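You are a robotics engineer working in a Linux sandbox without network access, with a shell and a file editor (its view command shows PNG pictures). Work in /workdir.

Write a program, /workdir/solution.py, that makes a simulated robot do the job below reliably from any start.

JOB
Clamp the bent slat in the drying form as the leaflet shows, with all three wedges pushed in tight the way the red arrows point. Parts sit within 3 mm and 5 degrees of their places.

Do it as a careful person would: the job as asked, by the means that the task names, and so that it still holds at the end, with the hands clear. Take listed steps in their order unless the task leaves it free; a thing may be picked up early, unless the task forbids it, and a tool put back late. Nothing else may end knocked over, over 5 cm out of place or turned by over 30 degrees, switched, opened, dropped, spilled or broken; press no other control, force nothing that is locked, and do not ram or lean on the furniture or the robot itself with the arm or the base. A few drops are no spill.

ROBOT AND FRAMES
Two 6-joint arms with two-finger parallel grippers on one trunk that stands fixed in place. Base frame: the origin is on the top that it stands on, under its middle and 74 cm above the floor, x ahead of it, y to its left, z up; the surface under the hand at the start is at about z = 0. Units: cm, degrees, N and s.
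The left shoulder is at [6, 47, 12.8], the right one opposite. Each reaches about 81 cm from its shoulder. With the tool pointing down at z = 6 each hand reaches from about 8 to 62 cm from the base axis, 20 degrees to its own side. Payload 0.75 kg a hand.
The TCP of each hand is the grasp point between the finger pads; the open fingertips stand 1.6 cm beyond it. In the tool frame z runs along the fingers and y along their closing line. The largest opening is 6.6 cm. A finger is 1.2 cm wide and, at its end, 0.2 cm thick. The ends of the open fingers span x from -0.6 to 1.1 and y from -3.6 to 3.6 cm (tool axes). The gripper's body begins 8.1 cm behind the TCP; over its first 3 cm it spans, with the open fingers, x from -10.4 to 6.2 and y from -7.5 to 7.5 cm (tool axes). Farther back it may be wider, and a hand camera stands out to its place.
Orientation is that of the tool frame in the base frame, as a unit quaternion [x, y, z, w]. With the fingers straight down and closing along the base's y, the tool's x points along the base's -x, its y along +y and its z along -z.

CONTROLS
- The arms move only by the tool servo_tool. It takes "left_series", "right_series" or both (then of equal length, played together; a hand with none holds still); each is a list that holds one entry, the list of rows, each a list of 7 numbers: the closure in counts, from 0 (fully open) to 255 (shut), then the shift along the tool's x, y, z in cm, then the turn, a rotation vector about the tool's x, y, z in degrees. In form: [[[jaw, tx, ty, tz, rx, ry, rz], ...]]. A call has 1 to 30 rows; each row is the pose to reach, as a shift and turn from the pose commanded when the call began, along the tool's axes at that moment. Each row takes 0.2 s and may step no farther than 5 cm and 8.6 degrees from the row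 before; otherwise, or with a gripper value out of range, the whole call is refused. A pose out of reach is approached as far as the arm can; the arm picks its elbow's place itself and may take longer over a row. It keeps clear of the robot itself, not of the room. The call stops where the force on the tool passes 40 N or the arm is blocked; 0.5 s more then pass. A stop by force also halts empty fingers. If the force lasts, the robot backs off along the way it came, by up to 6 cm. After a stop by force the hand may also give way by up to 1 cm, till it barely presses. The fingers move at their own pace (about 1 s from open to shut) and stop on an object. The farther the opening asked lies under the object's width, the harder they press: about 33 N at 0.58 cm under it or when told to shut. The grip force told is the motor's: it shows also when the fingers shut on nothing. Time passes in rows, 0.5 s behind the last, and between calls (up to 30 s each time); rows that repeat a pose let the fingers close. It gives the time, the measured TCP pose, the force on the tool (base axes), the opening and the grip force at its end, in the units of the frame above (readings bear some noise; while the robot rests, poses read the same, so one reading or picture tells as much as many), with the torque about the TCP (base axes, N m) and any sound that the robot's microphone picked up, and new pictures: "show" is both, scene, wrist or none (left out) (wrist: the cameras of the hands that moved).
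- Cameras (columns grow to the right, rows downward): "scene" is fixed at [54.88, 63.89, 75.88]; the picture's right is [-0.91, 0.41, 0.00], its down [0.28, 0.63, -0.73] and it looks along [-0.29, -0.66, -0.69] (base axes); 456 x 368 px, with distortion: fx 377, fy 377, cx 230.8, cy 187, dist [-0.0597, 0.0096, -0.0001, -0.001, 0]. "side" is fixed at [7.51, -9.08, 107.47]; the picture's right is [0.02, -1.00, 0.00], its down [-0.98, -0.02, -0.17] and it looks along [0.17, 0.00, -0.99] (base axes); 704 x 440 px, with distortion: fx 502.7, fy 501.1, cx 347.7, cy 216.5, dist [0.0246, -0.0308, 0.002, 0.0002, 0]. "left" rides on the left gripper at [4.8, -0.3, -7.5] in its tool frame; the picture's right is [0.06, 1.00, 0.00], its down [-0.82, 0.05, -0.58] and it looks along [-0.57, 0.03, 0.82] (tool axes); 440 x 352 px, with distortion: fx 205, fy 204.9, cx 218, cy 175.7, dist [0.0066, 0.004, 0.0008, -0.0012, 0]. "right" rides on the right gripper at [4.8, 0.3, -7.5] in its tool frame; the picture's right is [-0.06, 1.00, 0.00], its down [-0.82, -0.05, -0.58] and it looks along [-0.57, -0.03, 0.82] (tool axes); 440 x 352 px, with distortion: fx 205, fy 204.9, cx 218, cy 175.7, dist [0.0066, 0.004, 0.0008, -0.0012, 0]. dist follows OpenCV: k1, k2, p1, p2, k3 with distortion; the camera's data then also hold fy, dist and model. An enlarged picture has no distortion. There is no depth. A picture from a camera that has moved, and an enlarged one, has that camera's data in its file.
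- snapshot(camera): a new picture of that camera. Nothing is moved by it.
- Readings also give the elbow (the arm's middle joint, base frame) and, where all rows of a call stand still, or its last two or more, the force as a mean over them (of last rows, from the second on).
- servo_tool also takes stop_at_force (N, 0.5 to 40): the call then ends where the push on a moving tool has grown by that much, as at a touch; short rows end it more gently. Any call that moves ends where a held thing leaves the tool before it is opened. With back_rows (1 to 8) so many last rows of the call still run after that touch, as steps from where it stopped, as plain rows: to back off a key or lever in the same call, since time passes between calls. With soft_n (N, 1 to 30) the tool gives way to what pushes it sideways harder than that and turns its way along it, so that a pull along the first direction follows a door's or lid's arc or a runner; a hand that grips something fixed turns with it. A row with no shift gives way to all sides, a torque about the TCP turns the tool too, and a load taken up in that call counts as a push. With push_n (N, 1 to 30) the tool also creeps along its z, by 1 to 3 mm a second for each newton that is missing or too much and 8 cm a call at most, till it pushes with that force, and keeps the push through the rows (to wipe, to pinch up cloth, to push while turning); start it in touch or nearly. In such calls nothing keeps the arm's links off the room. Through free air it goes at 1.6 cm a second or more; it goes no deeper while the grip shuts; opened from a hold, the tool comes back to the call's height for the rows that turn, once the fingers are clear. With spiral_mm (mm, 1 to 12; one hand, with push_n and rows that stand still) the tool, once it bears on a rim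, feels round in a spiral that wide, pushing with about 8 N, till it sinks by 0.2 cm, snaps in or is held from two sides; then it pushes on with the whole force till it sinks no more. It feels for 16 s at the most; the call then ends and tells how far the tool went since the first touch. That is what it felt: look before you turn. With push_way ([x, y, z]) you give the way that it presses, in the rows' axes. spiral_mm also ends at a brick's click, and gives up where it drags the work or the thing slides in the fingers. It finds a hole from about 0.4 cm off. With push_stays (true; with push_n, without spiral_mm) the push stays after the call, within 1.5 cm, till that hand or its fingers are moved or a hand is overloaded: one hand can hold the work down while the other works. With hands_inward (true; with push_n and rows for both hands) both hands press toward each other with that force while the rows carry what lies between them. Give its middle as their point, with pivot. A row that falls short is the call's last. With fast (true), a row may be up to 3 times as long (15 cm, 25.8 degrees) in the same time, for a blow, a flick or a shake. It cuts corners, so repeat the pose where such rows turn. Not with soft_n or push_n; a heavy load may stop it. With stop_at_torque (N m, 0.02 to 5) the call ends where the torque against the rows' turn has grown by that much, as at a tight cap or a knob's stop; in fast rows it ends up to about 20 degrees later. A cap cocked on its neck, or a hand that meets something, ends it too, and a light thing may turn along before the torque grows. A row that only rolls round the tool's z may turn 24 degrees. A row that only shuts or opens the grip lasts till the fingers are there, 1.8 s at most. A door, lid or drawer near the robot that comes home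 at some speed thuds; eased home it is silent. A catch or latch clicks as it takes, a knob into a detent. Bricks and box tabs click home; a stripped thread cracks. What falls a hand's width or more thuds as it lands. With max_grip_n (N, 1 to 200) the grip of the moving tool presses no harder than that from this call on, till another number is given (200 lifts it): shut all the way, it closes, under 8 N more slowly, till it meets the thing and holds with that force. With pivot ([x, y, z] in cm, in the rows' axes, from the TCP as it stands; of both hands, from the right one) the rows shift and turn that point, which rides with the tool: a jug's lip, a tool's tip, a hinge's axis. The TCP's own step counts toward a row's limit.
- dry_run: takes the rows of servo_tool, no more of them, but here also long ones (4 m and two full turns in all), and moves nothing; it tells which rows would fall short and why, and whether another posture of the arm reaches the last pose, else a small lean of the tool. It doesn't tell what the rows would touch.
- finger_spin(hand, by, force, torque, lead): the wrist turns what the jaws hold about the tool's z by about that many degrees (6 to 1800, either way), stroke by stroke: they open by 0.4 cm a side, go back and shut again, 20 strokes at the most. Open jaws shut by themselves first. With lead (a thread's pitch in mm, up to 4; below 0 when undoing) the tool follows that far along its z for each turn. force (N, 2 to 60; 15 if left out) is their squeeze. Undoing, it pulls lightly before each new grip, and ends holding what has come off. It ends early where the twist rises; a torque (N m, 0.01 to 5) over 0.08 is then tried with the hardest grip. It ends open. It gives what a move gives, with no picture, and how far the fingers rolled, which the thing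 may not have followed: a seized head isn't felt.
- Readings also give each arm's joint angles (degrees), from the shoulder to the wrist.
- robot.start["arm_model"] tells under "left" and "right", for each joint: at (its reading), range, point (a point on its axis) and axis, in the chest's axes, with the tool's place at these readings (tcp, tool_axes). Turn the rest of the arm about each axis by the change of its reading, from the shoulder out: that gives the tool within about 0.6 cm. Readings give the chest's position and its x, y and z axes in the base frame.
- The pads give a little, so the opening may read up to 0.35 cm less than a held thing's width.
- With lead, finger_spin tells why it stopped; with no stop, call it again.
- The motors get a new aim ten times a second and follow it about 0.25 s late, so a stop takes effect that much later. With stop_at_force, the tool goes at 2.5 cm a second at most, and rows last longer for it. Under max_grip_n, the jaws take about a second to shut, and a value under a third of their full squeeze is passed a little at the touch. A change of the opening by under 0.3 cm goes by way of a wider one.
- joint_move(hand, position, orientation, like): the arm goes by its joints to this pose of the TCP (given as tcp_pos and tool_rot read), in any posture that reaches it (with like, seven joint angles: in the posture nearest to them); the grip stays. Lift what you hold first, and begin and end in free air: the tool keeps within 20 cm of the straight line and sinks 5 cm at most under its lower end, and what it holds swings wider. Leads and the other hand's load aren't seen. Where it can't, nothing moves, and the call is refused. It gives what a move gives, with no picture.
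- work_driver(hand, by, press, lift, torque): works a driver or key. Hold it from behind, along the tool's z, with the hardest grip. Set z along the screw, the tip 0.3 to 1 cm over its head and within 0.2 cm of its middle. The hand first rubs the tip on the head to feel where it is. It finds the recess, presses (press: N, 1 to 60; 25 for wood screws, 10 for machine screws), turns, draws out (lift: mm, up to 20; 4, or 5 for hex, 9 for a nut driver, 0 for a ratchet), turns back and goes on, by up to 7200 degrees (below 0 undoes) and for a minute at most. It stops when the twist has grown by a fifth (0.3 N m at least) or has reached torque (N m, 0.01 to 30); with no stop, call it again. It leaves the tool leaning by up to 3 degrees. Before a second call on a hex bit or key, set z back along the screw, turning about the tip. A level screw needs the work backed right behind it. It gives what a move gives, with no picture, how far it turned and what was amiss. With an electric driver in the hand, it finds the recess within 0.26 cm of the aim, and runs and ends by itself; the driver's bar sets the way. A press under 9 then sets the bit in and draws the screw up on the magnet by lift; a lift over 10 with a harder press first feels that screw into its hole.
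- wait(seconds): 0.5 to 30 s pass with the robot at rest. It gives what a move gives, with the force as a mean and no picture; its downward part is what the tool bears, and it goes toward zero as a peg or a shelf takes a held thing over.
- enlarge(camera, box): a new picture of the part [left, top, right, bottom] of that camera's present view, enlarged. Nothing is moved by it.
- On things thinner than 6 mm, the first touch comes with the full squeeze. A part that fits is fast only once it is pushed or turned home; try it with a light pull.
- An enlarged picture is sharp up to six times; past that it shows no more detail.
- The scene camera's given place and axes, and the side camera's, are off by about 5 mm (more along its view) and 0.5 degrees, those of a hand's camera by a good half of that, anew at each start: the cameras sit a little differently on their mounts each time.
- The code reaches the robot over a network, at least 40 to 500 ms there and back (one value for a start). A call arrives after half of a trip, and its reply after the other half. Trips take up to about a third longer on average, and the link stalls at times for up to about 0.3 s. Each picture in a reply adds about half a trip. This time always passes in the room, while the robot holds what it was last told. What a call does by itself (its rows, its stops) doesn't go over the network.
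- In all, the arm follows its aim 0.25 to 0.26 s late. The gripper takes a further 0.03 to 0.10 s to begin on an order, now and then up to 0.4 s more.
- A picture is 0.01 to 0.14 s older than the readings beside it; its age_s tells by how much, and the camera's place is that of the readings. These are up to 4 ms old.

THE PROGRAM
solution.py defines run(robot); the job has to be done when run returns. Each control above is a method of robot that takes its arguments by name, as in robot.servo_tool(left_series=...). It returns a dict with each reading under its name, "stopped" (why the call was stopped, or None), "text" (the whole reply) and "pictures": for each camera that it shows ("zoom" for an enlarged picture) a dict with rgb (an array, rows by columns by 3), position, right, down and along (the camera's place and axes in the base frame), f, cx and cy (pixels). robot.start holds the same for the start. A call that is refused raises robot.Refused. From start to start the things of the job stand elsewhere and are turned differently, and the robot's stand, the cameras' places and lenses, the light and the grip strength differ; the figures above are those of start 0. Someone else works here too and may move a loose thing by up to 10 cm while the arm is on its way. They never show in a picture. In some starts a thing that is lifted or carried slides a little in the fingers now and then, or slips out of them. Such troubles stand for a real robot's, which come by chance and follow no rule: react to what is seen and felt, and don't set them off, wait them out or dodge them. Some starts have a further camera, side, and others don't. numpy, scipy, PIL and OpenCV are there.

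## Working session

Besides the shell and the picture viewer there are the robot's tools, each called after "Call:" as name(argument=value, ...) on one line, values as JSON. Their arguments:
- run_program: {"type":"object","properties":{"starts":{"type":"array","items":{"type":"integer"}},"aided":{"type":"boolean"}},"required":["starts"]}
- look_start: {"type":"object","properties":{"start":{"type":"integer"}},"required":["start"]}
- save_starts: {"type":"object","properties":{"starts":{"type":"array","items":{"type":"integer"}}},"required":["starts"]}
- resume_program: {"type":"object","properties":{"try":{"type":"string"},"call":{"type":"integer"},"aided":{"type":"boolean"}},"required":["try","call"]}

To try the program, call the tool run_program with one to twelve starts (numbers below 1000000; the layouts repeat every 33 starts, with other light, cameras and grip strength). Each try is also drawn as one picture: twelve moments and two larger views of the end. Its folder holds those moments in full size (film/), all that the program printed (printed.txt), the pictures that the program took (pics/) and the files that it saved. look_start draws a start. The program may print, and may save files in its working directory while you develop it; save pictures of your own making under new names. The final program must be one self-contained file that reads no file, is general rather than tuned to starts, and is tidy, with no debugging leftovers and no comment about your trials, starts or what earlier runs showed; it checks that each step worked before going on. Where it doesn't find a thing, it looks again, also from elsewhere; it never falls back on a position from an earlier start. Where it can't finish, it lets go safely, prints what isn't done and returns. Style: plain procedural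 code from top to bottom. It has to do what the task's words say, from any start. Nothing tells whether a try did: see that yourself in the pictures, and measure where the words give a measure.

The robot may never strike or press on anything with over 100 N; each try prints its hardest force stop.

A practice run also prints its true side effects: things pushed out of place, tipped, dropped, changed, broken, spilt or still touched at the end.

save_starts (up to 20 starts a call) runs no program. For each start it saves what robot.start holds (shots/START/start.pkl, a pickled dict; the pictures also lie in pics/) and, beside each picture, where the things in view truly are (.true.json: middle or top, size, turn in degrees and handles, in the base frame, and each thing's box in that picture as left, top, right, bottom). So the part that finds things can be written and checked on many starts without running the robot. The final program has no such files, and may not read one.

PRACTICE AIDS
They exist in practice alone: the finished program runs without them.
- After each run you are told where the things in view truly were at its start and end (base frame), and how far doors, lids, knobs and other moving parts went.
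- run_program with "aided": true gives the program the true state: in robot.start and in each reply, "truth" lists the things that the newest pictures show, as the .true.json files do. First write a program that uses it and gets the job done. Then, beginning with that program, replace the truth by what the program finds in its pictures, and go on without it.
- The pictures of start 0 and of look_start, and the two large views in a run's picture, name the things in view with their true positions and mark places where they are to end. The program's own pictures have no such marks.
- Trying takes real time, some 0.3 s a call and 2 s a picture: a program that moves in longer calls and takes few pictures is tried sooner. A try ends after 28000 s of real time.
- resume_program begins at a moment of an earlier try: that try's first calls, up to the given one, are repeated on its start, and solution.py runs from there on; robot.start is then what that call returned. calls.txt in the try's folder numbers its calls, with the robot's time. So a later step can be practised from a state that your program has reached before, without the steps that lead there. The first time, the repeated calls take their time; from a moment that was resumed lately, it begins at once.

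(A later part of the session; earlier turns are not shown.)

```bash
cd /workdir && wc -l src/*.py && cat src/10_geometry.py src/20_arm.py
```

```text
   287 src/10_geometry.py
   366 src/20_arm.py
   258 src/30_views.py
   361 src/40_finding.py
   275 src/50_planning.py
   343 src/60_handling.py
   285 src/90_run.py
  2175 total
"""Clamps the bent slat in the drying form, in the leaflet's order: slat, curved block, three dogs, three wedges.

The hand cameras find the form, which also serves to calibrate both arms, and then the loose parts. Each part is
measured before it is gripped, again in the hand, and once more in its place. Poses are 4 x 4 matrices in the true
base frame; units are cm, degrees and N.
"""
import itertools

import cv2
import numpy as np
from numpy.linalg import inv, norm
from scipy.ndimage import gaussian_filter1d
from scipy.spatial.transform import Rotation


class Trouble(Exception):
    """A step can't be finished; the text says what is amiss."""


# ---------------------------------------------------------------- poses

def rot_x(angle):
    c, s = np.cos(np.radians(angle)), np.sin(np.radians(angle))
    return np.array([[1, 0, 0], [0, c, -s], [0, s, c]])


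def rot_y(angle):
    c, s = np.cos(np.radians(angle)), np.sin(np.radians(angle))
    return np.array([[c, 0, s], [0, 1, 0], [-s, 0, c]])


def rot_z(angle):
    c, s = np.cos(np.radians(angle)), np.sin(np.radians(angle))
    return np.array([[c, -s, 0], [s, c, 0], [0, 0, 1]])


def rot_vec(vector):
    return cv2.Rodrigues(np.radians(np.array(vector, float)))[0]


def pose(rotation=np.eye(3), position=(0, 0, 0)):
    matrix = np.eye(4)
    matrix[:3, :3], matrix[:3, 3] = rotation, position
    return matrix


def shift(*vector):
    return pose(position=np.ravel(vector))


def twist(six):
    return pose(rot_vec(six[3:6]), six[:3])


def untwist(matrix):
    return np.r_[matrix[:3, 3], Rotation.from_matrix(matrix[:3, :3]).as_rotvec(degrees=True)]


def apply(matrix, points):
    return np.asarray(points, float) @ matrix[:3, :3].T + matrix[:3, 3]


def unit(vectors):
    return vectors / (norm(vectors, axis=-1, keepdims=True) + 1e-12)


def bearing(vector):
    return np.degrees(np.arctan2(vector[1], vector[0]))


def wrap(angle):
    return (angle + 180) % 360 - 180


def pointing_down(yaw, tilt=0.0):
    """Tool axes with the camera looking towards yaw; a positive tilt makes it look more steeply down."""
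    return rot_z(yaw) @ rot_y(180 + tilt)


# ---------------------------------------------------------------- shapes
# A solid is an upright prism: (outline counter-clockwise, bottom, top).
# A row of edges is: point, direction, and the normals of the two faces that meet there.
# A row of skin is: point, normal, area.

BOARD_TOP = 2.75
ARC_CENTRE = 30.6
ARC_HALF_ANGLE = 27.05
SLAT_RADII, SLAT_HEIGHT, SLAT_CROWN = (30.0, 31.2), 4.9, 1.22
BLOCK_RADII, BLOCK_HEIGHT = (31.2, 33.2), 3.0
STATIONS = (17.9, 0.0, -17.9)
HOLES = np.array([[-3.81, 11.41], [-5.66, 0.25], [-3.98, -10.93]])
DOG_RADIUS, DOG_LENGTH, PIN_LENGTH = 1.2, 7.6, 2.0
DOG_PROFILE = [(0, 0), (0.57, 0), (0.79, 0.28), (0.79, PIN_LENGTH), (DOG_RADIUS, PIN_LENGTH), (DOG_RADIUS, 7.2),
               (0.88, DOG_LENGTH), (0, DOG_LENGTH)]
WEDGE_OUTLINE, WEDGE_HEIGHT = np.array([[-3.2, -1.2], [3.2, -0.56], [3.2, 0.56], [-3.2, 1.2]]), 4.2
WEDGE_ANGLE = np.degrees(np.arctan(0.1))
SHEET_HALF_WIDTH, SHEET_LENGTH, SHEET_LEAN, LEAFLET_DEPTH = 21.0, 29.7, 27.0, 19.3


def rectangle(x0, x1, y0, y1):
    return np.array([[x0, y0], [x1, y0], [x1, y1], [x0, y1]], float)


def circle(centre, radius, corners=12):
    angles = np.linspace(0, 2 * np.pi, corners, endpoint=False)
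    return np.array(centre) + radius * np.c_[np.cos(angles), np.sin(angles)]


def arc(centre_x, radius, half_angle, pieces=18):
    angles = np.radians(np.linspace(-half_angle, half_angle, pieces + 1))
    return np.c_[centre_x - radius * np.cos(angles), -radius * np.sin(angles)]


def station_frame(angle, radius, height=0.0):
    """A frame on the form's arc, with x along the red arrows and y away from the former."""
    return shift(ARC_CENTRE, 0, height) @ pose(rot_z(90 - angle)) @ shift(0, radius, 0)


def prism_edges(outline, bottom, top, spacing=0.5):
    """Edges of a prism; with no bottom, those of a mark drawn at the height top."""
    sides = np.roll(outline, -1, 0) - outline
    along = np.c_[unit(sides), np.zeros(len(sides))]
    out = along @ rot_z(90)
    rows = []
    for k, side in enumerate(sides):
        count = max(1, round(norm(side) / spacing))
        for point in outline[k] + np.outer((np.arange(count) + 0.5) / count, side):
            rows.append([*point, top, *along[k], 0, 0, 1, *(out[k] if bottom is not None else (0, 0, -1))])
            if bottom is not None:
                rows.append([*point, bottom, *along[k], 0, 0, -1, *out[k]])
        if bottom is not None and along[k] @ along[k - 1] < 0.9:
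            for z in np.arange(bottom + spacing / 2, top, spacing):
                rows.append([*outline[k], z, 0, 0, 1, *out[k - 1], *out[k]])
    return np.array(rows)


def face_skin(corners, spacing):
    """Skin of a four-sided face whose corners run counter-clockwise as seen from outside."""
    a, b, c, d = np.array(corners, float)
    wide, high = max(1, round(norm(b - a + c - d) / 2 / spacing)), max(1, round(norm(d - a) / spacing))
    area = np.cross(c - a, d - b) / 2
    return [[*((a + (b - a) * u) * (1 - v) + (d + (c - d) * u) * v), *unit(area), norm(area) / wide / high]
            for u in (np.arange(wide) + 0.5) / wide for v in (np.arange(high) + 0.5) / high]


def prism_shape(outline, height, spacing, edge_spacing):
    """A loose part that is a prism; its outline pairs off from both ends into four-sided pieces."""
    low = np.c_[outline, np.full(len(outline), -height / 2)]
    high = low * [1, 1, -1]
    skin = []
    for k in range(len(outline)):
        skin += face_skin([low[k - 1], low[k], high[k], high[k - 1]], spacing)
    for k in range(len(outline) // 2 - 1):
        skin += face_skin(high[[k, k + 1, -k - 2, -k - 1]], spacing)
        skin += face_skin(low[[-k - 1, -k - 2, k + 1, k]], spacing)
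    return {"solids": [(outline, -height / 2, height / 2)], "skin": np.array(skin),
            "edges": prism_edges(outline, -height / 2, height / 2, edge_spacing)}


def band_outline(radii, share):
    inner, outer = (arc(np.mean(radii), radius, share * ARC_HALF_ANGLE, round(18 * share)) for radius in radii)
    return np.r_[outer, inner[::-1]]


def band_shape(radii, height, crown):
    """The slat or the block, whose top falls by crown to its ends; x runs from its middle to the arc's centre.

    The ends count several times over, as they alone tell where it is along its own curve.
    """
    shape = prism_shape(band_outline(radii, 1), height, 1.3, 0.5)
    edges = shape["edges"] = np.repeat(shape["edges"], np.where(abs(shape["edges"][:, 3]) > 0.8, 4, 1), axis=0)
    fall = crown / (np.mean(radii) * np.sin(np.radians(ARC_HALF_ANGLE))) ** 2
    edges[:, 5] -= (edges[:, 2] / height + 0.5) * 2 * fall * edges[:, 1] * edges[:, 4]
    for rows in (edges, shape["skin"]):
        rows[:, 2] -= (rows[:, 2] / height + 0.5) * fall * rows[:, 1] ** 2
    shape["solids"] = [(band_outline(radii, share), -height / 2, height / 2 - crown * share ** 2)
                       for share in ((1, 0.7, 0.35) if crown else (1,))]
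    return shape


def dog_shape():
    """The dog, with its origin in its middle and z towards its head."""
    profile = np.array([[r, 0, z - DOG_LENGTH / 2] for r, z in DOG_PROFILE])
    normals = unit(np.diff(profile, axis=0)) @ rot_y(-90)
    edges, skin = [], []
    for k, (a, b) in enumerate(zip(profile, profile[1:])):
        for angle in range(0, 360, 15):
            here, before, after = rot_z(angle), rot_z(angle - 7.5), rot_z(angle + 7.5)
            if k:
                edges.append(np.r_[here @ a, here[:, 1], here @ normals[k - 1], here @ normals[k]])
            for part in np.arange(0.15, abs(b[2] - a[2]), 0.3) / norm(b - a):
                edges.append(np.r_[here @ (a + (b - a) * part), here @ unit(b - a),
                                   before @ normals[k], after @ normals[k]])
        for angle in range(0, 360, 36):
            here, after = rot_z(angle), rot_z(angle + 36)
            skin += face_skin([here @ a, after @ a, after @ b, here @ b], 0.9)
    shoulder = PIN_LENGTH - DOG_LENGTH / 2
    return {"edges": np.array(edges), "skin": np.array(skin),
            "solids": [(circle((0, 0), DOG_RADIUS - 0.02), shoulder, DOG_LENGTH / 2 - 0.5),
                       (circle((0, 0), 0.78), shoulder, DOG_LENGTH / 2),
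                       (circle((0, 0), 0.7, 8), 0.2 - DOG_LENGTH / 2, shoulder)]}


def form_shape():
    """The form, with its origin on the table under the board's middle and x from the holes to the former."""
    solids = [(rectangle(-8.98, 8.98, -18, 18), 0, BOARD_TOP),
              (np.r_[arc(ARC_CENTRE - 0.03, 30.0, 26.98), [[8.23, -13.61], [8.23, 13.61]]], BOARD_TOP, 6.0)]
    for side in (1, -1):
        stop = np.c_[rectangle(*sorted((0, side * 1.5)), 28.65, 33.2), np.zeros(4)]
        solids.append((apply(station_frame(side * 27.58, 0), stop)[:, :2], BOARD_TOP, 4.8))
    marks = [circle(hole, 0.805) for hole in HOLES]
    marks += [circle(screw, 0.41, 6) for screw in itertools.product((7.57, -7.57), (16.615, -16.615))]
    arrow = [[-4.79, 0.2], [-4.79, -0.2], [-3.21, -0.2], [-3.21, -0.69], [-2.02, 0], [-3.21, 0.69], [-3.21, 0.2]]
    marks += [apply(station_frame(angle, 36.66), np.c_[arrow, np.zeros(7)])[:, :2] for angle in STATIONS]
    edges = [prism_edges(*solid, 0.6) for solid in solids] + [prism_edges(mark, None, BOARD_TOP) for mark in marks]
    return {"solids": solids, "edges": np.vstack(edges)}


def leaflet_shape():
    """The leaflet's easel, with its origin in the middle of the front foot, x to the back, y up and z along it."""
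    up = rot_z(-SHEET_LEAN)[:, 1]
    facing = rot_z(-SHEET_LEAN) @ [-1, 0, 0]
    skin = []
    for inset, weight in ((0.75, 1), (-0.75, -1)):
        spots = [(inset, z) for z in np.linspace(-19, 19, 14)]
< truncated lines 264-362 >
... * np.sin(upper), wrist[2] - UPPER_ARM * np.cos(upper)))
    upper, heading = np.degrees(upper) - ELBOW_BEND, bearing(wrist)
    rest = (rot_z(heading) @ rot_y(fore)).T @ tool[:3, :3]
    pitch = np.degrees(np.arccos(np.clip(rest[2, 2], -1, 1)))
    return np.array([heading, upper, fore - upper, bearing(rest[:, 2]), pitch, bearing([-rest[2, 0], rest[2, 1]])])


def joint_margin(hand, tool):
    """Degrees left to the nearest joint limit; below zero where the pose is out of reach."""
    joints = inverse(hand, tool) - WORLD["calibration"][OFFSETS[hand]]
    return min((joints - JOINT_LOW).min(), (JOINT_HIGH - joints).min())


def correction(hand, joints, calibration):
    """Turns a pose as read at these joint angles into the true one."""
    return forward(hand, joints + calibration[OFFSETS[hand]]) @ inv(forward(hand, joints))


def read_pose(hand, reply):
    return pose(Rotation.from_quat(reply[hand + "_tool_rot"]).as_matrix(), reply[hand + "_tcp_pos"])


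def tool_pose(hand):
    read = read_pose(hand, WORLD["reply"])
    return correction(hand, inverse(hand, read), WORLD["calibration"]) @ read


def opening(hand):
    return WORLD["reply"][hand + "_grip_width"]


def form_pose(calibration=None):
    calibration = WORLD["calibration"] if calibration is None else calibration
    return pose(rot_z(calibration[3]), calibration[:3])


def obstacles(skip=()):
    """The form and all things known, but for those held or named."""
    skip = [*skip, *WORLD["held"].values()]
    things = [{"kind": "form", "pose": form_pose()}] if WORLD["form_found"] else []
    return things + [thing for thing in WORLD["things"] if not any(thing is other for other in skip)]


# ---------------------------------------------------------------- clearance

def finger_section(z, width):
    """Least and greatest x, then inner and outer y, of a finger at a height z of the tool frame."""
    back = min(FINGERTIP[2] - z, 5.0)
    return -0.12 - 0.5 * back, 0.86 + 0.3 * back, width / 2 + 0.07 * back, width / 2 + 0.15 + 0.47 * back


def finger_points(width):
    points = []
    for z in (FINGERTIP[2], 1.0, 0.4, -0.3, -1.2, -2.3, -3.5, -5.2):
        x0, x1, inner, outer = finger_section(z, width)
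        points += [[x, side * y, z] for x in np.linspace(x0, x1, 3 if z > 0 else 4)
                   for y in (inner, outer) for side in (1, -1)]
    return np.array(points)


BODY_BALLS = np.array(
    [[x, y, z, 1.2] for x in (-2.4, -0.5, 1.4) for y in np.linspace(-6.5, 6.5, 8) for z in (-8.3, -10.3)]
    + [[x, y, z, 1.3] for x, z in ((-9.3, -9.3), (-7, -10.5), (-7.5, -12.5), (-5, -11.5)) for y in (-1.3, 1.3)]
    + [[5, 0, -8.3, 1.4], [3.5, 0, -8.6, 1.0]] + [[0, 0, z, 4.0] for z in (-14, -17, -20)])
HAND_CORE = np.array([[-0.5, 0, -1], [0.3, 4, -5.6], [0.3, -4, -5.6], [-2.2, 0, -9.7], [-5.7, 0, -13]])


def arm_balls(hand, tool, width):
    """The fingers, hand and forearm as rows of centre and radius."""
    elbow, wrist = elbow_of(hand, inverse(hand, tool)), apply(tool, [0, 0, -HAND_LENGTH])
    fingers = apply(tool, finger_points(width))
    return np.r_[np.c_[fingers, np.zeros(len(fingers))], np.c_[apply(tool, BODY_BALLS[:, :3]), BODY_BALLS[:, 3]],
                 np.c_[np.linspace(elbow, wrist, 6)[:-1], np.full(5, 4.0)]]


def room_distance(points):
    """Distance from the table, the wall behind the leaflet, the arms' feet and the trunk."""
    gaps = [points[:, 2] - WORLD["calibration"][2], WORLD["wall"] - points[:, 0]]
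    posts = [(0, 0, 5.8, 9.0), (-2, 0, 4.5, 80.0)]
    posts += [(6, y, radius, top) for y in (47, -47) for radius, top in ((10.3, 2.0), (6.8, 16.0))]
    for x, y, radius, top in posts:
        gaps.append(np.maximum(np.hypot(points[:, 0] - x, points[:, 1] - y) - radius, points[:, 2] - top))
    return np.min(gaps, axis=0)


def balls_clearance(balls, things):
    gaps = np.min([room_distance(balls[:, :3])] + [distance_to(thing, balls[:, :3]) for thing in things], axis=0)
    return (gaps - balls[:, 3]).min()


def arms_apart(hand, tool, other_tool):
    """Gap between the two arms, with each hand taken as a few large balls."""
    spots = np.array([[0, 0, -2, 4], [0, 4, -7, 4.5], [0, -4, -7, 4.5], [-7, 0, -11, 4.5], [2, 0, -9, 4.5],
                      [0, 0, -15, 4.5]])
    both = []
    for side, placed in ((hand, tool), (OTHER[hand], other_tool)):
        forearm = np.linspace(elbow_of(side, inverse(side, placed)), apply(placed, [0, 0, -HAND_LENGTH]), 6)
        both.append(np.r_[np.c_[apply(placed, spots[:, :3]), spots[:, 3]], np.c_[forearm, np.full(6, 4.5)]])
    return (norm(both[0][:, None, :3] - both[1][:, :3], axis=2) - both[0][:, 3:] - both[1][:, 3]).min()


def clearance(hand, tool, width):
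    """Least gap around the arm, and what it holds, at a pose on its way."""
    balls = arm_balls(hand, tool, width)
    held = WORLD["held"].get(hand)
    if held:
        points = apply(tool @ held["in_hand"], SHAPES[held["kind"]]["edges"][::3, :3])
        balls = np.r_[balls, np.c_[points, np.zeros(len(points))]]
    return min(balls_clearance(balls, obstacles()), arms_apart(hand, tool, tool_pose(OTHER[hand])))


# ---------------------------------------------------------------- motion

def sag_and_play(hand, joints):
    """How far each joint's command must lead it to bear the arm's weight, and how much more to overcome friction."""
    upper, fore = np.sin(np.radians([joints[1] + ELBOW_BEND, joints[1] + joints[2]]))
    load = 0.008 * (3 * UPPER_ARM * upper + 2 * FOREARM * fore)
    sag = np.array([0, -1.21 * load, -0.5, 0, 0, 0]) + WORLD["arms"][hand]["bias"]
    return sag, np.array([0.12, 0.14 + 0.68 * abs(load), 0.35, 0.1, 0.16, 0.15])


def resting_command(hand):
    """The command that would hold the arm where it is read to be."""
    joints = inverse(hand, read_pose(hand, WORLD["reply"]))
    return forward(hand, joints + sag_and_play(hand, joints)[0])


def limited_rows(start, goals):
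    """Goals with poses put in between wherever one row would step too far."""
    rows = []
    for goal in goals:
        step = untwist(inv(start) @ goal)
        count = int(max(norm(step[:3]) / 4.8, norm(step[3:]) / 8.2)) + 1
        rows += [start @ twist(step * (k + 1) / count) for k in range(count)]
        start = goal
    return rows


def send(hand, goals):
    """Plays commanded poses and keeps track of where the command stands afterwards."""
    arm = WORLD["arms"][hand]
    goals, jaw = limited_rows(arm["command"], goals), int(round(255 * (1 - arm["jaw"] / FULL_OPENING)))
    while goals:
        rows = [untwist(inv(arm["command"]) @ goal) for goal in goals[:30]]
        count = next((k for k, row in enumerate(rows) if norm(row[3:]) > 160), len(rows))
        series = [[[jaw, *map(float, row)] for row in rows[:count]]]
        reply = WORLD["reply"] = WORLD["robot"].servo_tool(**{hand + "_series": series})
        read, played, goals = read_pose(hand, reply), [arm["command"]] + goals[:count], goals[count:]
        arm["command"] = played[-1].copy()
        if reply["stopped"]:
            line = [a @ twist(untwist(inv(a) @ b) * share) for a, b in zip(played, played[1:])
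                    for share in np.linspace(0, 1, 5)]
            arm["command"] = min(line, key=lambda goal: norm(untwist(inv(goal) @ read) * [1, 1, 1, 0.3, 0.3, 0.3]))
            arm["in_step"], goals = False, []
        miss = untwist(inv(arm["command"]) @ read)
        if "out of reach" in reply["text"] or norm(miss[:3]) > 4 or norm(miss[3:]) > 6:
            arm["command"], arm["in_step"] = resting_command(hand), False
    return reply


def get_in_step(hand):
    """In free air, makes the command known again: rows count from it, and a stop leaves it uncertain."""
    arm = WORLD["arms"][hand]
    if not arm["in_step"]:
        arm["bias"] = np.zeros(6)
        command = resting_command(hand)
        try:
            WORLD["reply"] = WORLD["robot"].joint_move(
                hand=hand, position=command[:3, 3].tolist(), like=list(WORLD["reply"][hand + "_joint angles"]),
                orientation=Rotation.from_matrix(command[:3, :3]).as_quat().tolist())
            arm["command"], arm["in_step"] = command, True
        except WORLD["robot"].Refused as refusal:
            print("the command stays as estimated:", refusal)


def drive(hand, path, free=True):
    """Moves through true poses, leading each joint by its sag and play; in free air it learns what is left over."""
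    arm = WORLD["arms"][hand]
    start = joints = inverse(hand, read_pose(hand, WORLD["reply"]))
    sag, play = sag_and_play(hand, joints)
    lead = np.clip((inverse(hand, arm["command"]) - joints - sag) / play, -1, 1)
    goals = []
    for tool in path:
        wanted = inverse(hand, tool) - WORLD["calibration"][OFFSETS[hand]]
        lead, joints = np.clip(lead + (wanted - joints) / 0.12, -1, 1), wanted
        sag, play = sag_and_play(hand, joints)
        goals.append(forward(hand, joints + sag + lead * play))
    reply = send(hand, goals)
    if free and arm["in_step"]:
        reached = inverse(hand, read_pose(hand, reply))
        lag = inverse(hand, arm["command"]) - reached - sag
        moved = (abs(lead) == 1) & (abs(reached - start) > 0.15) & (abs(joints - start) < 12)
        change = np.where(moved, 0.7 * (lag - lead * play), np.clip(0, lag - play, lag + play))
        arm["bias"] = np.clip(arm["bias"] + change, -2, 2)
    return reply


def eased(length):
    """Shares of a way for each row, slow at both ends; length is the number of rows at full speed."""
    count = int(1.4 * length) + 2
    t = np.arange(1, count + 1) / count
    return t * t * (3 - 2 * t)


def straight(start, goal, step):
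    way = untwist(inv(start) @ goal)
    return [start @ twist(way * share) for share in eased(max(norm(way[:3]) / step, norm(way[3:]) / 6))]


def move(hand, goal, step=2.0, free=True):
    return drive(hand, straight(tool_pose(hand), goal, step), free)


def feel_down(hand, goal, beyond, step=0.35, up=np.array([0, 0, 1.0])):
    """Sinks to a pose and beyond it, but no farther than the tool follows; gives how far above the pose it stays."""
    def left():
        return (tool_pose(hand) - goal)[:3, 3] @ up

    for height in np.arange(-beyond, left() - 0.1, step)[::-1]:
        reply = drive(hand, [shift(height * up) @ goal] * 2, False)
        if reply["stopped"] or left() - height > (0.5 if reply[hand + "_contact_force"][2] > 4.5 else 1.1):
            break
    return left()


def settle(hand, goal, tolerance=0.1, point=FINGERTIP, tries=6):
    """Corrects in free air till a point of the tool is within tolerance sideways; gives the miss that is left."""
    for attempt in range(tries + 1):
        miss = apply(goal, point) - apply(tool_pose(hand), point)
        size = norm(miss * [1, 1, 0.5])
        if size < tolerance or attempt == tries:
            return size
        drive(hand, [goal])


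def set_jaw(hand, width):
    arm = WORLD["arms"][hand]
    arm["jaw"] = float(np.clip(width, 0, FULL_OPENING))
    return send(hand, [arm["command"]] * 3)


def way_state(hand, tool):
    """Wrist centre, yaw (unwound as the tool's spin joint has it) and tilt: the terms in which ways are laid."""
    level = tool[:3, :3] @ pointing_down(0).T
    yaw = bearing([level[0, 0] + level[1, 1], level[1, 0] - level[0, 1]])
    joints = inverse(hand, tool)
    yaw = joints[0] - joints[5] + wrap(yaw - joints[0] + joints[5])
    tilt = Rotation.from_matrix(pointing_down(yaw).T @ tool[:3, :3]).as_rotvec(degrees=True)
    return np.r_[apply(tool, [0, 0, -HAND_LENGTH]), yaw, tilt[:2]]


def way_pose(state):
    axes = pointing_down(state[3]) @ rot_vec([*state[4:], 0])
    return pose(axes, state[:3] + HAND_LENGTH * axes[:, 2])


def raised(hand, state, height):
    """The state with its wrist at least that high, drawn in towards the shoulder where the reach asks for it."""
    wrist = np.r_[state[:2], max(state[2], height)] - SHOULDER[hand]
    wrist[:2] *= min(1, np.sqrt(max(59.0 ** 2 - wrist[2] ** 2, 1)) / norm(wrist[:2]))
    return np.r_[wrist + SHOULDER[hand], state[3:]]


def way_through(states):
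    states = np.array(states)
    steps = np.diff(states, axis=0)
    lengths = np.maximum((norm(steps[:, :3], axis=1) + 0.35 * norm(steps[:, 4:], axis=1)) / 4.2,
                         norm(steps[:, 3:], axis=1) / 7.5)
    marks = np.r_[0, np.cumsum(lengths + 1e-6)]
    return [way_pose(np.array([np.interp(share * marks[-1], marks, column) for column in states.T]))
            for share in eased(marks[-1])]


def simple_ways(hand, first, last):
    """Ways of growing height that turn the tool all along or halfway, then such as turn it over either end."""
    for at_ends, height in itertools.product((False, True), (0, 31, 34, 37, 41, 46, 52)):
        rise, fall = raised(hand, first, height), raised(hand, last, height)
        middle = (rise + fall)[:3] / 2
        middle[:2] = SHOULDER[hand][:2] + 36 * unit(middle[:2] - SHOULDER[hand][:2])
        for spot in (fall[:3], rise[:3]) if at_ends else (None, middle):
            turn = [] if spot is None else [np.r_[spot, first[3:]], np.r_[spot, last[3:]]]
            yield way_through([first, rise, *turn, fall, last])


def plan_way(hand, goal):
    """The first simple way to the goal that keeps clear of everything, or else the clearest."""
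    start = tool_pose(hand)
    width = max(opening(hand), WORLD["arms"][hand]["jaw"])
    wanted = min(2.0, clearance(hand, start, width) - 0.2, clearance(hand, goal, width) - 0.2)
    slack = min(0, joint_margin(hand, start), joint_margin(hand, goal)) - 2
    best = (-np.inf, None)
    for way in simple_ways(hand, way_state(hand, start), way_state(hand, goal)):
        gap = np.inf
        for tool in way:
            near_end = min(norm(tool[:3, 3] - end[:3, 3]) for end in (start, goal))
            gap = min(gap, clearance(hand, tool, width) - min(2.0, wanted + 0.15 * near_end),
                      (joint_margin(hand, tool) - slack) / 3)
            if gap < best[0]:
                break
        if gap >= 0:
            return way
        best = max(best, (gap, way), key=lambda entry: entry[0])
    if best[0] < -2.0:
        raise Trouble(f"the {hand} arm finds no clear way")
    return best[1]


def travel(hand, goal):
    """Goes to a pose in free air."""
    for _ in range(2):
        get_in_step(hand)
        stopped = drive(hand, plan_way(hand, goal))["stopped"]
        if stopped:
            raise Trouble(f"the {hand} arm was stopped on its way: {stopped}")
        get_in_step(hand)
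        miss = untwist(inv(goal) @ tool_pose(hand))
        if norm(miss[:3]) < 1.8 and norm(miss[3:]) < 4:
            return
    WORLD["shunned"].append((hand, goal))
    raise Trouble(f"the {hand} arm doesn't get to where it was sent")


def parking_pose(hand):
    side = np.sign(SHOULDER[hand][1])
    return pose(pointing_down(-20 * side), (30, 42 * side, 28))


def park(hand):
    if norm(tool_pose(hand)[:3, 3] - parking_pose(hand)[:3, 3]) > 3:
        travel(hand, parking_pose(hand))
```

```bash
cd /workdir && cat src/30_views.py
```

```text
# ---------------------------------------------------------------- pictures
# A view holds a picture's features (log brightness, red over green, green over blue) and where it was taken.
# Its drift is how far the arm, by its readings, takes the form to be from where the calibration has it.

def project(view, points):
    """Pixels of points given in the camera's frame."""
    return points[..., :2] / np.maximum(points[..., 2:], 0.3) * view["focal"] + view["centre"]


def sample(image, pixels, border=cv2.BORDER_CONSTANT):
    grid = pixels.astype(np.float32).reshape(-1, pixels.shape[-2], 2)
    parts = [cv2.remap(image, grid[k:k + 30000], None, cv2.INTER_LINEAR, borderMode=border)
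             for k in range(0, len(grid), 30000)]
    return np.concatenate(parts).reshape(pixels.shape[:-1] + image.shape[2:])


def camera_pose(view, calibration=None):
    calibration = WORLD["calibration"] if calibration is None else calibration
    camera = view["camera"] @ twist(calibration[MOUNT[view["hand"]]])
    return inv(view["drift"]) @ correction(view["hand"], view["joints"], calibration) @ camera


def tool_in_camera(view, calibration):
    return inv(view["camera"] @ twist(calibration[MOUNT[view["hand"]]])) @ view["tool"]


def finger_mask(view):
    """Where the hand's own fingers hide the scene."""
    mask = np.zeros(view["features"].shape[:2], np.uint8)
    half, seen_from = view["opening"] / 2, tool_in_camera(view, WORLD["calibration"])
    tip = [[x, half + y, FINGERTIP[2]] for x in (-0.12, 0.86) for y in (0, 0.15)]
    knee = [[-1.9, half + 0.45, -3.4], [-2.8, half + 2.3, -3.4], [1.9, half + 0.45, -3.4], [1.9, half + 2.3, -3.4]]
    root = [[x, half + y, z] for x, z in ((-2.8, -7.5), (2.3, -3.2), (2.3, -5.6)) for y in (0.45, 2.6)]
    for side, corners in itertools.product((1, -1), (tip + knee, knee + root)):
        pixels = project(view, apply(seen_from, np.array(corners) * [1, side, 1]))
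        cv2.fillConvexPoly(mask, cv2.convexHull(np.int32(pixels)), 255)
    size = 2 * int(view["focal"][0] * 0.012 + 2) + 1
    return cv2.dilate(mask, np.ones((size, size), np.uint8))


def make_view(hand, picture, reply):
    rgb, focal = picture["rgb"], np.array([picture["f"], picture.get("fy", picture["f"])])
    matrix = np.array([[focal[0], 0, picture["cx"]], [0, focal[1], picture["cy"]], [0, 0, 1]])
    maps = cv2.initUndistortRectifyMap(matrix, np.array(picture.get("dist", np.zeros(5)), float), None, matrix,
                                       rgb.shape[1::-1], cv2.CV_32FC1)
    rgb = cv2.remap(rgb.astype(np.float32), *maps, cv2.INTER_LINEAR, borderMode=cv2.BORDER_REPLICATE)
    log = np.log(cv2.GaussianBlur(rgb, (0, 0), 0.7) + 6)
    axes = Rotation.from_matrix(np.c_[picture["right"], picture["down"], picture["along"]]).as_matrix()
    view = {"hand": hand, "focal": focal, "centre": matrix[:2, 2], "camera": pose(axes, picture["position"]),
            "tool": read_pose(hand, reply), "joints": inverse(hand, read_pose(hand, reply)),
            "opening": reply[hand + "_grip_width"], "drift": np.eye(4), "glare": rgb[..., 0] > 246,
            "features": np.dstack([log.mean(2), log[..., 0] - log[..., 1], log[..., 1] - log[..., 2]])}
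    view["mask"] = finger_mask(view)
    return view


def look(hand):
    return make_view(hand, WORLD["robot"].snapshot(camera=hand)["pictures"][hand], WORLD["reply"])


def look_closely(view, points):
    """An enlarged view around points of the base frame, or None where they are out of the picture."""
    size = np.array(view["mask"].shape[::-1])
    pixels = np.clip(project(view, apply(inv(camera_pose(view)), points)), 0, size - 1)
    half = size / 2 * np.clip((np.ptp(pixels, axis=0) / size).max() * 1.5, 0.2, 1)
    if np.ptp(pixels, axis=0).min() < 2 or half[0] > 0.42 * size[0]:
        return None
    middle = np.clip((pixels.min(0) + pixels.max(0)) / 2, half, size - half)
    box = [int(value) for value in np.r_[middle - half, middle + half]]
    picture = WORLD["robot"].enlarge(camera=view["hand"], box=box)["pictures"]["zoom"]
    return {**make_view(view["hand"], picture, WORLD["reply"]), "drift": view["drift"]}


# ---------------------------------------------------------------- fitting a shape's edges

def visible_edges(view, placed, edges, kind, others):
    """Those edges of a shape at a pose in the camera's frame that the view should show."""
    eye = inv(placed)[:3, 3]
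    towards = unit(eye - edges[:, :3])
    first, second = (towards * edges[:, 6:9]).sum(1), (towards * edges[:, 9:]).sum(1)
    sharp = (edges[:, 6:9] * edges[:, 9:]).sum(1) < 0.7
    edges = edges[np.where(sharp, np.maximum(first, second) > 0.1, first * second < 0)]
    points = apply(placed, edges[:, :3])
    pixels = project(view, points)
    keep = (points[:, 2] > 2) & ((pixels > 4) & (pixels < np.array(view["mask"].shape[::-1]) - 5)).all(1)
    if kind and keep.any():
        keep &= sample(view["mask"], pixels) == 0
        scene = [{"kind": other["kind"], "pose": inv(camera_pose(view)) @ other["pose"]} for other in others]
        for thing in [{"kind": kind, "pose": placed}] + scene:
            keep &= first_hit(thing, np.zeros(3), points) > 1 - 0.3 / norm(points, axis=1)
    return edges[keep]


def match_edges(view, placed, edges, reach):
    """Seeks across each edge, up to reach pixels, for the nearest strong step in the picture."""
    points = apply(placed, edges[:, :3])
    pixels = project(view, points)
    along = unit(project(view, apply(placed, edges[:, :3] + 0.05 * edges[:, 3:6])) - pixels)
    across = along[:, ::-1] * [1, -1]
    offsets = np.arange(-reach - 2.5, reach + 2.6, 0.5)
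    line = pixels[:, None] + across[:, None] * offsets[:, None]
    profile = sum(sample(view["features"], line + along[:, None] * k, cv2.BORDER_REPLICATE) for k in (-1.5, 0, 1.5)) / 3
    step = norm(gaussian_filter1d(profile, 1.6, axis=1, order=1) * [2, 4, 4], axis=2)[:, 4:-4]
    offsets = offsets[4:-4]
    peak = (step[:, 1:-1] >= step[:, :-2]) & (step[:, 1:-1] > step[:, 2:])
    merit = peak * np.minimum(step[:, 1:-1], 0.12) * np.exp(-(offsets[1:-1] / reach) ** 2)
    rows, best = np.arange(len(edges)), merit.argmax(1)
    before, at, after = step[rows, best], step[rows, best + 1], step[rows, best + 2]
    found = offsets[best + 1] + 0.25 * np.clip((before - after) / np.minimum(before - 2 * at + after, -1e-9), -1, 1)
    return {"points": edges[:, :3], "across": across, "at": (pixels * across).sum(1) + found,
            "trust": np.clip(at * peak[rows, best] / 0.06, 0, 1),
            "noise": np.hypot(0.45, 0.035 * view["focal"][0] / points[:, 2])}


def fit_edges(views, kind, edges, place, prior, covariance, reach, others=(), guess=None):
    """Fits numbers to the edges in the views; place(numbers, view) is the shape's pose in that camera's frame.

    The search narrows from reach (cm). Gives the numbers, their covariance, the share of the visible edges that
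    were found where the fit puts them, and the number of those.
    """
    numbers, information = np.array(prior if guess is None else guess, float), inv(covariance)
    for narrowing in (1, 0.7, 0.45, 0.3, 0.15, 0, 0):
        matches = []
        for view in views:
            placed = place(numbers, view)
            shown = visible_edges(view, placed, edges, kind, others)
            if len(shown):
                scale = view["focal"][0] / np.median(apply(placed, shown[:, :3])[:, 2])
                pixels = 2.0 + scale * max(0.08, reach * narrowing)
                matches.append((view, match_edges(view, placed, shown, round(pixels)), pixels))
        if not matches:
            return np.array(prior, float), covariance, 0.0, 0

        def misses(trial):
            return np.concatenate([(project(view, apply(place(trial, view), match["points"])) * match["across"]).sum(1)
                                   - match["at"] for view, match, _ in matches])

        trust, noise = (np.concatenate([match[key] for _, match, _ in matches]) for key in ("trust", "noise"))
        soft = np.concatenate([np.full(len(match["at"]), 0.25 * pixels) for _, match, pixels in matches])
        miss = misses(numbers)
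        slope = np.array([misses(numbers + nudge) - miss for nudge in 1e-3 * np.eye(len(numbers))]).T * 1e3
        change = np.zeros(len(numbers))
        for _ in range(6):
            weight = trust / (1 + ((miss + slope @ change) / soft) ** 2) / noise ** 2 / 4
            total = slope.T @ (slope * weight[:, None]) + information
            change = -np.linalg.solve(total, slope.T @ (weight * miss) + information @ (numbers - prior))
        numbers = numbers + change
    good = (abs(miss + slope @ change) < 1.8 * noise) & (trust > 0.3)
    return numbers, inv(total), good.mean(), int(good.sum())


# ---------------------------------------------------------------- calibration on the fingers and the form

def recalibrate(view, kind, edges, place, slack, reach, others=(), guess=None):
    """Fits the calibration, and six numbers for what it doesn't explain in this one view."""
    count = len(WORLD["calibration"])
    covariance = np.diag(np.r_[np.zeros(count), slack] ** 2)
    covariance[:count, :count] = WORLD["covariance"]
    numbers, covariance, share, found = fit_edges(
        [view], kind, edges, lambda trial, _: twist(trial[count:]) @ place(trial[:count]),
        np.r_[WORLD["calibration"], np.zeros(6)], covariance, reach, others, None
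        if guess is None else np.r_[guess, np.zeros(6)])
    return numbers[:count], covariance[:count, :count], share, found


def calibrate_on_fingers(view):
    """The fingertips show how the camera truly sits on its hand."""
    edges = []
    for side in (1, -1):
        near, far = (np.array([x, side * (view["opening"] / 2 - 0.01), 1.526]) for x in (0.86, -0.115))
        for start, way in ((near, far - near), (far, 3 * np.array([-0.357, side * 0.098, -1])),
                           (near + [0, side * 0.15, 0], 2.5 * np.array([0.204, side * 0.425, -1]))):
            edges += [[*(start + way * share), *unit(way), 0, 0, -1, 0, 0, 1] for share in np.linspace(0.1, 0.9, 11)]
    numbers, covariance, share, _ = recalibrate(view, None, np.array(edges), lambda trial: tool_in_camera(view, trial),
                                                [0.05, 0.05, 0.06, 0.01, 0.01, 0.01], 0.5)
    if share > 0.7:
        WORLD["calibration"], WORLD["covariance"] = numbers, covariance
        view["mask"] = finger_mask(view)
    return share > 0.7


def form_guesses(view, around, spread, turn):
    """Poses of the form that put red specks at its arrows and dark ones at its holes, the likeliest first."""
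    size = np.ones((int(view["focal"][0] / 10) | 1,) * 2, np.uint8)
    red = cv2.morphologyEx(view["features"][..., 1] - view["features"][..., 2], cv2.MORPH_TOPHAT, size) / 0.5
    dark = cv2.morphologyEx(view["features"][..., 0], cv2.MORPH_BLACKHAT, size) / 0.7
    red, dark = (cv2.GaussianBlur(cv2.dilate(np.minimum(speck, 1) * (view["mask"] == 0), np.ones((5, 5))), (0, 0), 2)
                 for speck in (red, dark))
    arrows = [apply(station_frame(angle, 36.66, BOARD_TOP), [-3.1, 0, 0]) for angle in STATIONS]
    marks = np.r_[arrows, np.c_[HOLES, np.full(3, BOARD_TOP)]]
    steps = np.arange(-spread, spread + 0.1, 0.4)
    shifts = np.array([[x, y, 0] for x in steps for y in steps]) + around[:3]
    rated, to_camera = [], inv(camera_pose(view))
    for yaw in around[3] + np.arange(-turn, turn + 0.1, 2.0):
        pixels = project(view, apply(to_camera, shifts[:, None] + marks @ rot_z(yaw).T))
        merit = sample(red, pixels[:, :3]).sum(1) + 0.6 * sample(dark, pixels[:, 3:]).sum(1)
        rated += [(merit[k], np.r_[shifts[k], yaw]) for k in np.argsort(-merit)[:40]]
    guesses = []
    for _, guess in sorted(rated, key=lambda entry: -entry[0]):
        if len(guesses) < 4 and all(norm((guess - other) * [1, 1, 1, 0.2]) > 2 for other in guesses):
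            guesses.append(guess)
    return guesses


def calibrate_on_form(view, search=False):
    """Lets the form in a view improve the calibration; tells whether it was recognised."""
    guesses = [None]
    if search:
        around, spread, turn = (WORLD["calibration"][:4], 6, 10) if WORLD["form_found"] else ([30, -5, 0, 0], 24, 50)
        guesses = [np.r_[guess, WORLD["calibration"][4:]]
                   for guess in form_guesses(view, np.array(around), spread, turn)]
    others = WORLD["things"]
    fits = [recalibrate(view, "form", SHAPES["form"]["edges"],
                        lambda trial: inv(camera_pose(view, trial)) @ form_pose(trial),
                        [0.04, 0.04, 0.04, 0.1, 0.1, 0.1], 1.5 if search else 0.35, others, guess) for guess in guesses]
    numbers, covariance, share, found = max(fits, key=lambda fit: fit[2] * fit[3] ** 0.5)
    recognised = share > 0.66 and found > (110 if search else 40)
    if recognised:
        WORLD.update(calibration=numbers, covariance=covariance, form_found=True)
    return recognised


def look_from(hand, tool):
    """A view from a pose, or None where the arm can't go there."""
    if joint_margin(hand, tool) < 0 or clearance(hand, tool, FULL_OPENING) < 2:
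        return None
    try:
        travel(hand, tool)
    except Trouble as trouble:
        print("a look is taken from another place than meant:", trouble)
    return look(hand)


def calibrate(hand):
    """Finds the form with this hand's camera and looks at it from several sides; gives the views."""
    side = np.sign(SHOULDER[hand][1])
    views, fingers_seen, good = [], False, 0
    for x, y in ((24, 10), (18, 12), (30, 16), (24, 2), (14, 18)):
        view = look_from(hand, pose(pointing_down(0), (x, side * y - 4, 28)))
        if view:
            views.append(view)
            fingers_seen = fingers_seen or calibrate_on_fingers(view)
            if calibrate_on_form(view, search=True):
                break
    else:
        raise Trouble(f"the {hand} camera doesn't find the form")
    for x, y, z, yaw, tilt in ((-5, 6, 20, 75, 0), (-6, 3, 17, -35, 0), (-12, 8, 18, 20, -15), (-6, 14, 23, 90, -20),
                               (-7, 10, 22, 0, -5), (-8, 13, 19, 45, -25)):
        view = good < 3 and look_from(hand, form_pose() @ pose(pointing_down(-side * yaw, tilt), (x, side * y, z)))
        if view:
            views.append(view)
            fingers_seen = fingers_seen or calibrate_on_fingers(view)
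            good += calibrate_on_form(view) or calibrate_on_form(view, search=True)
    if good < 2:
        raise Trouble(f"the {hand} arm can't be calibrated on the form")
    return views
```

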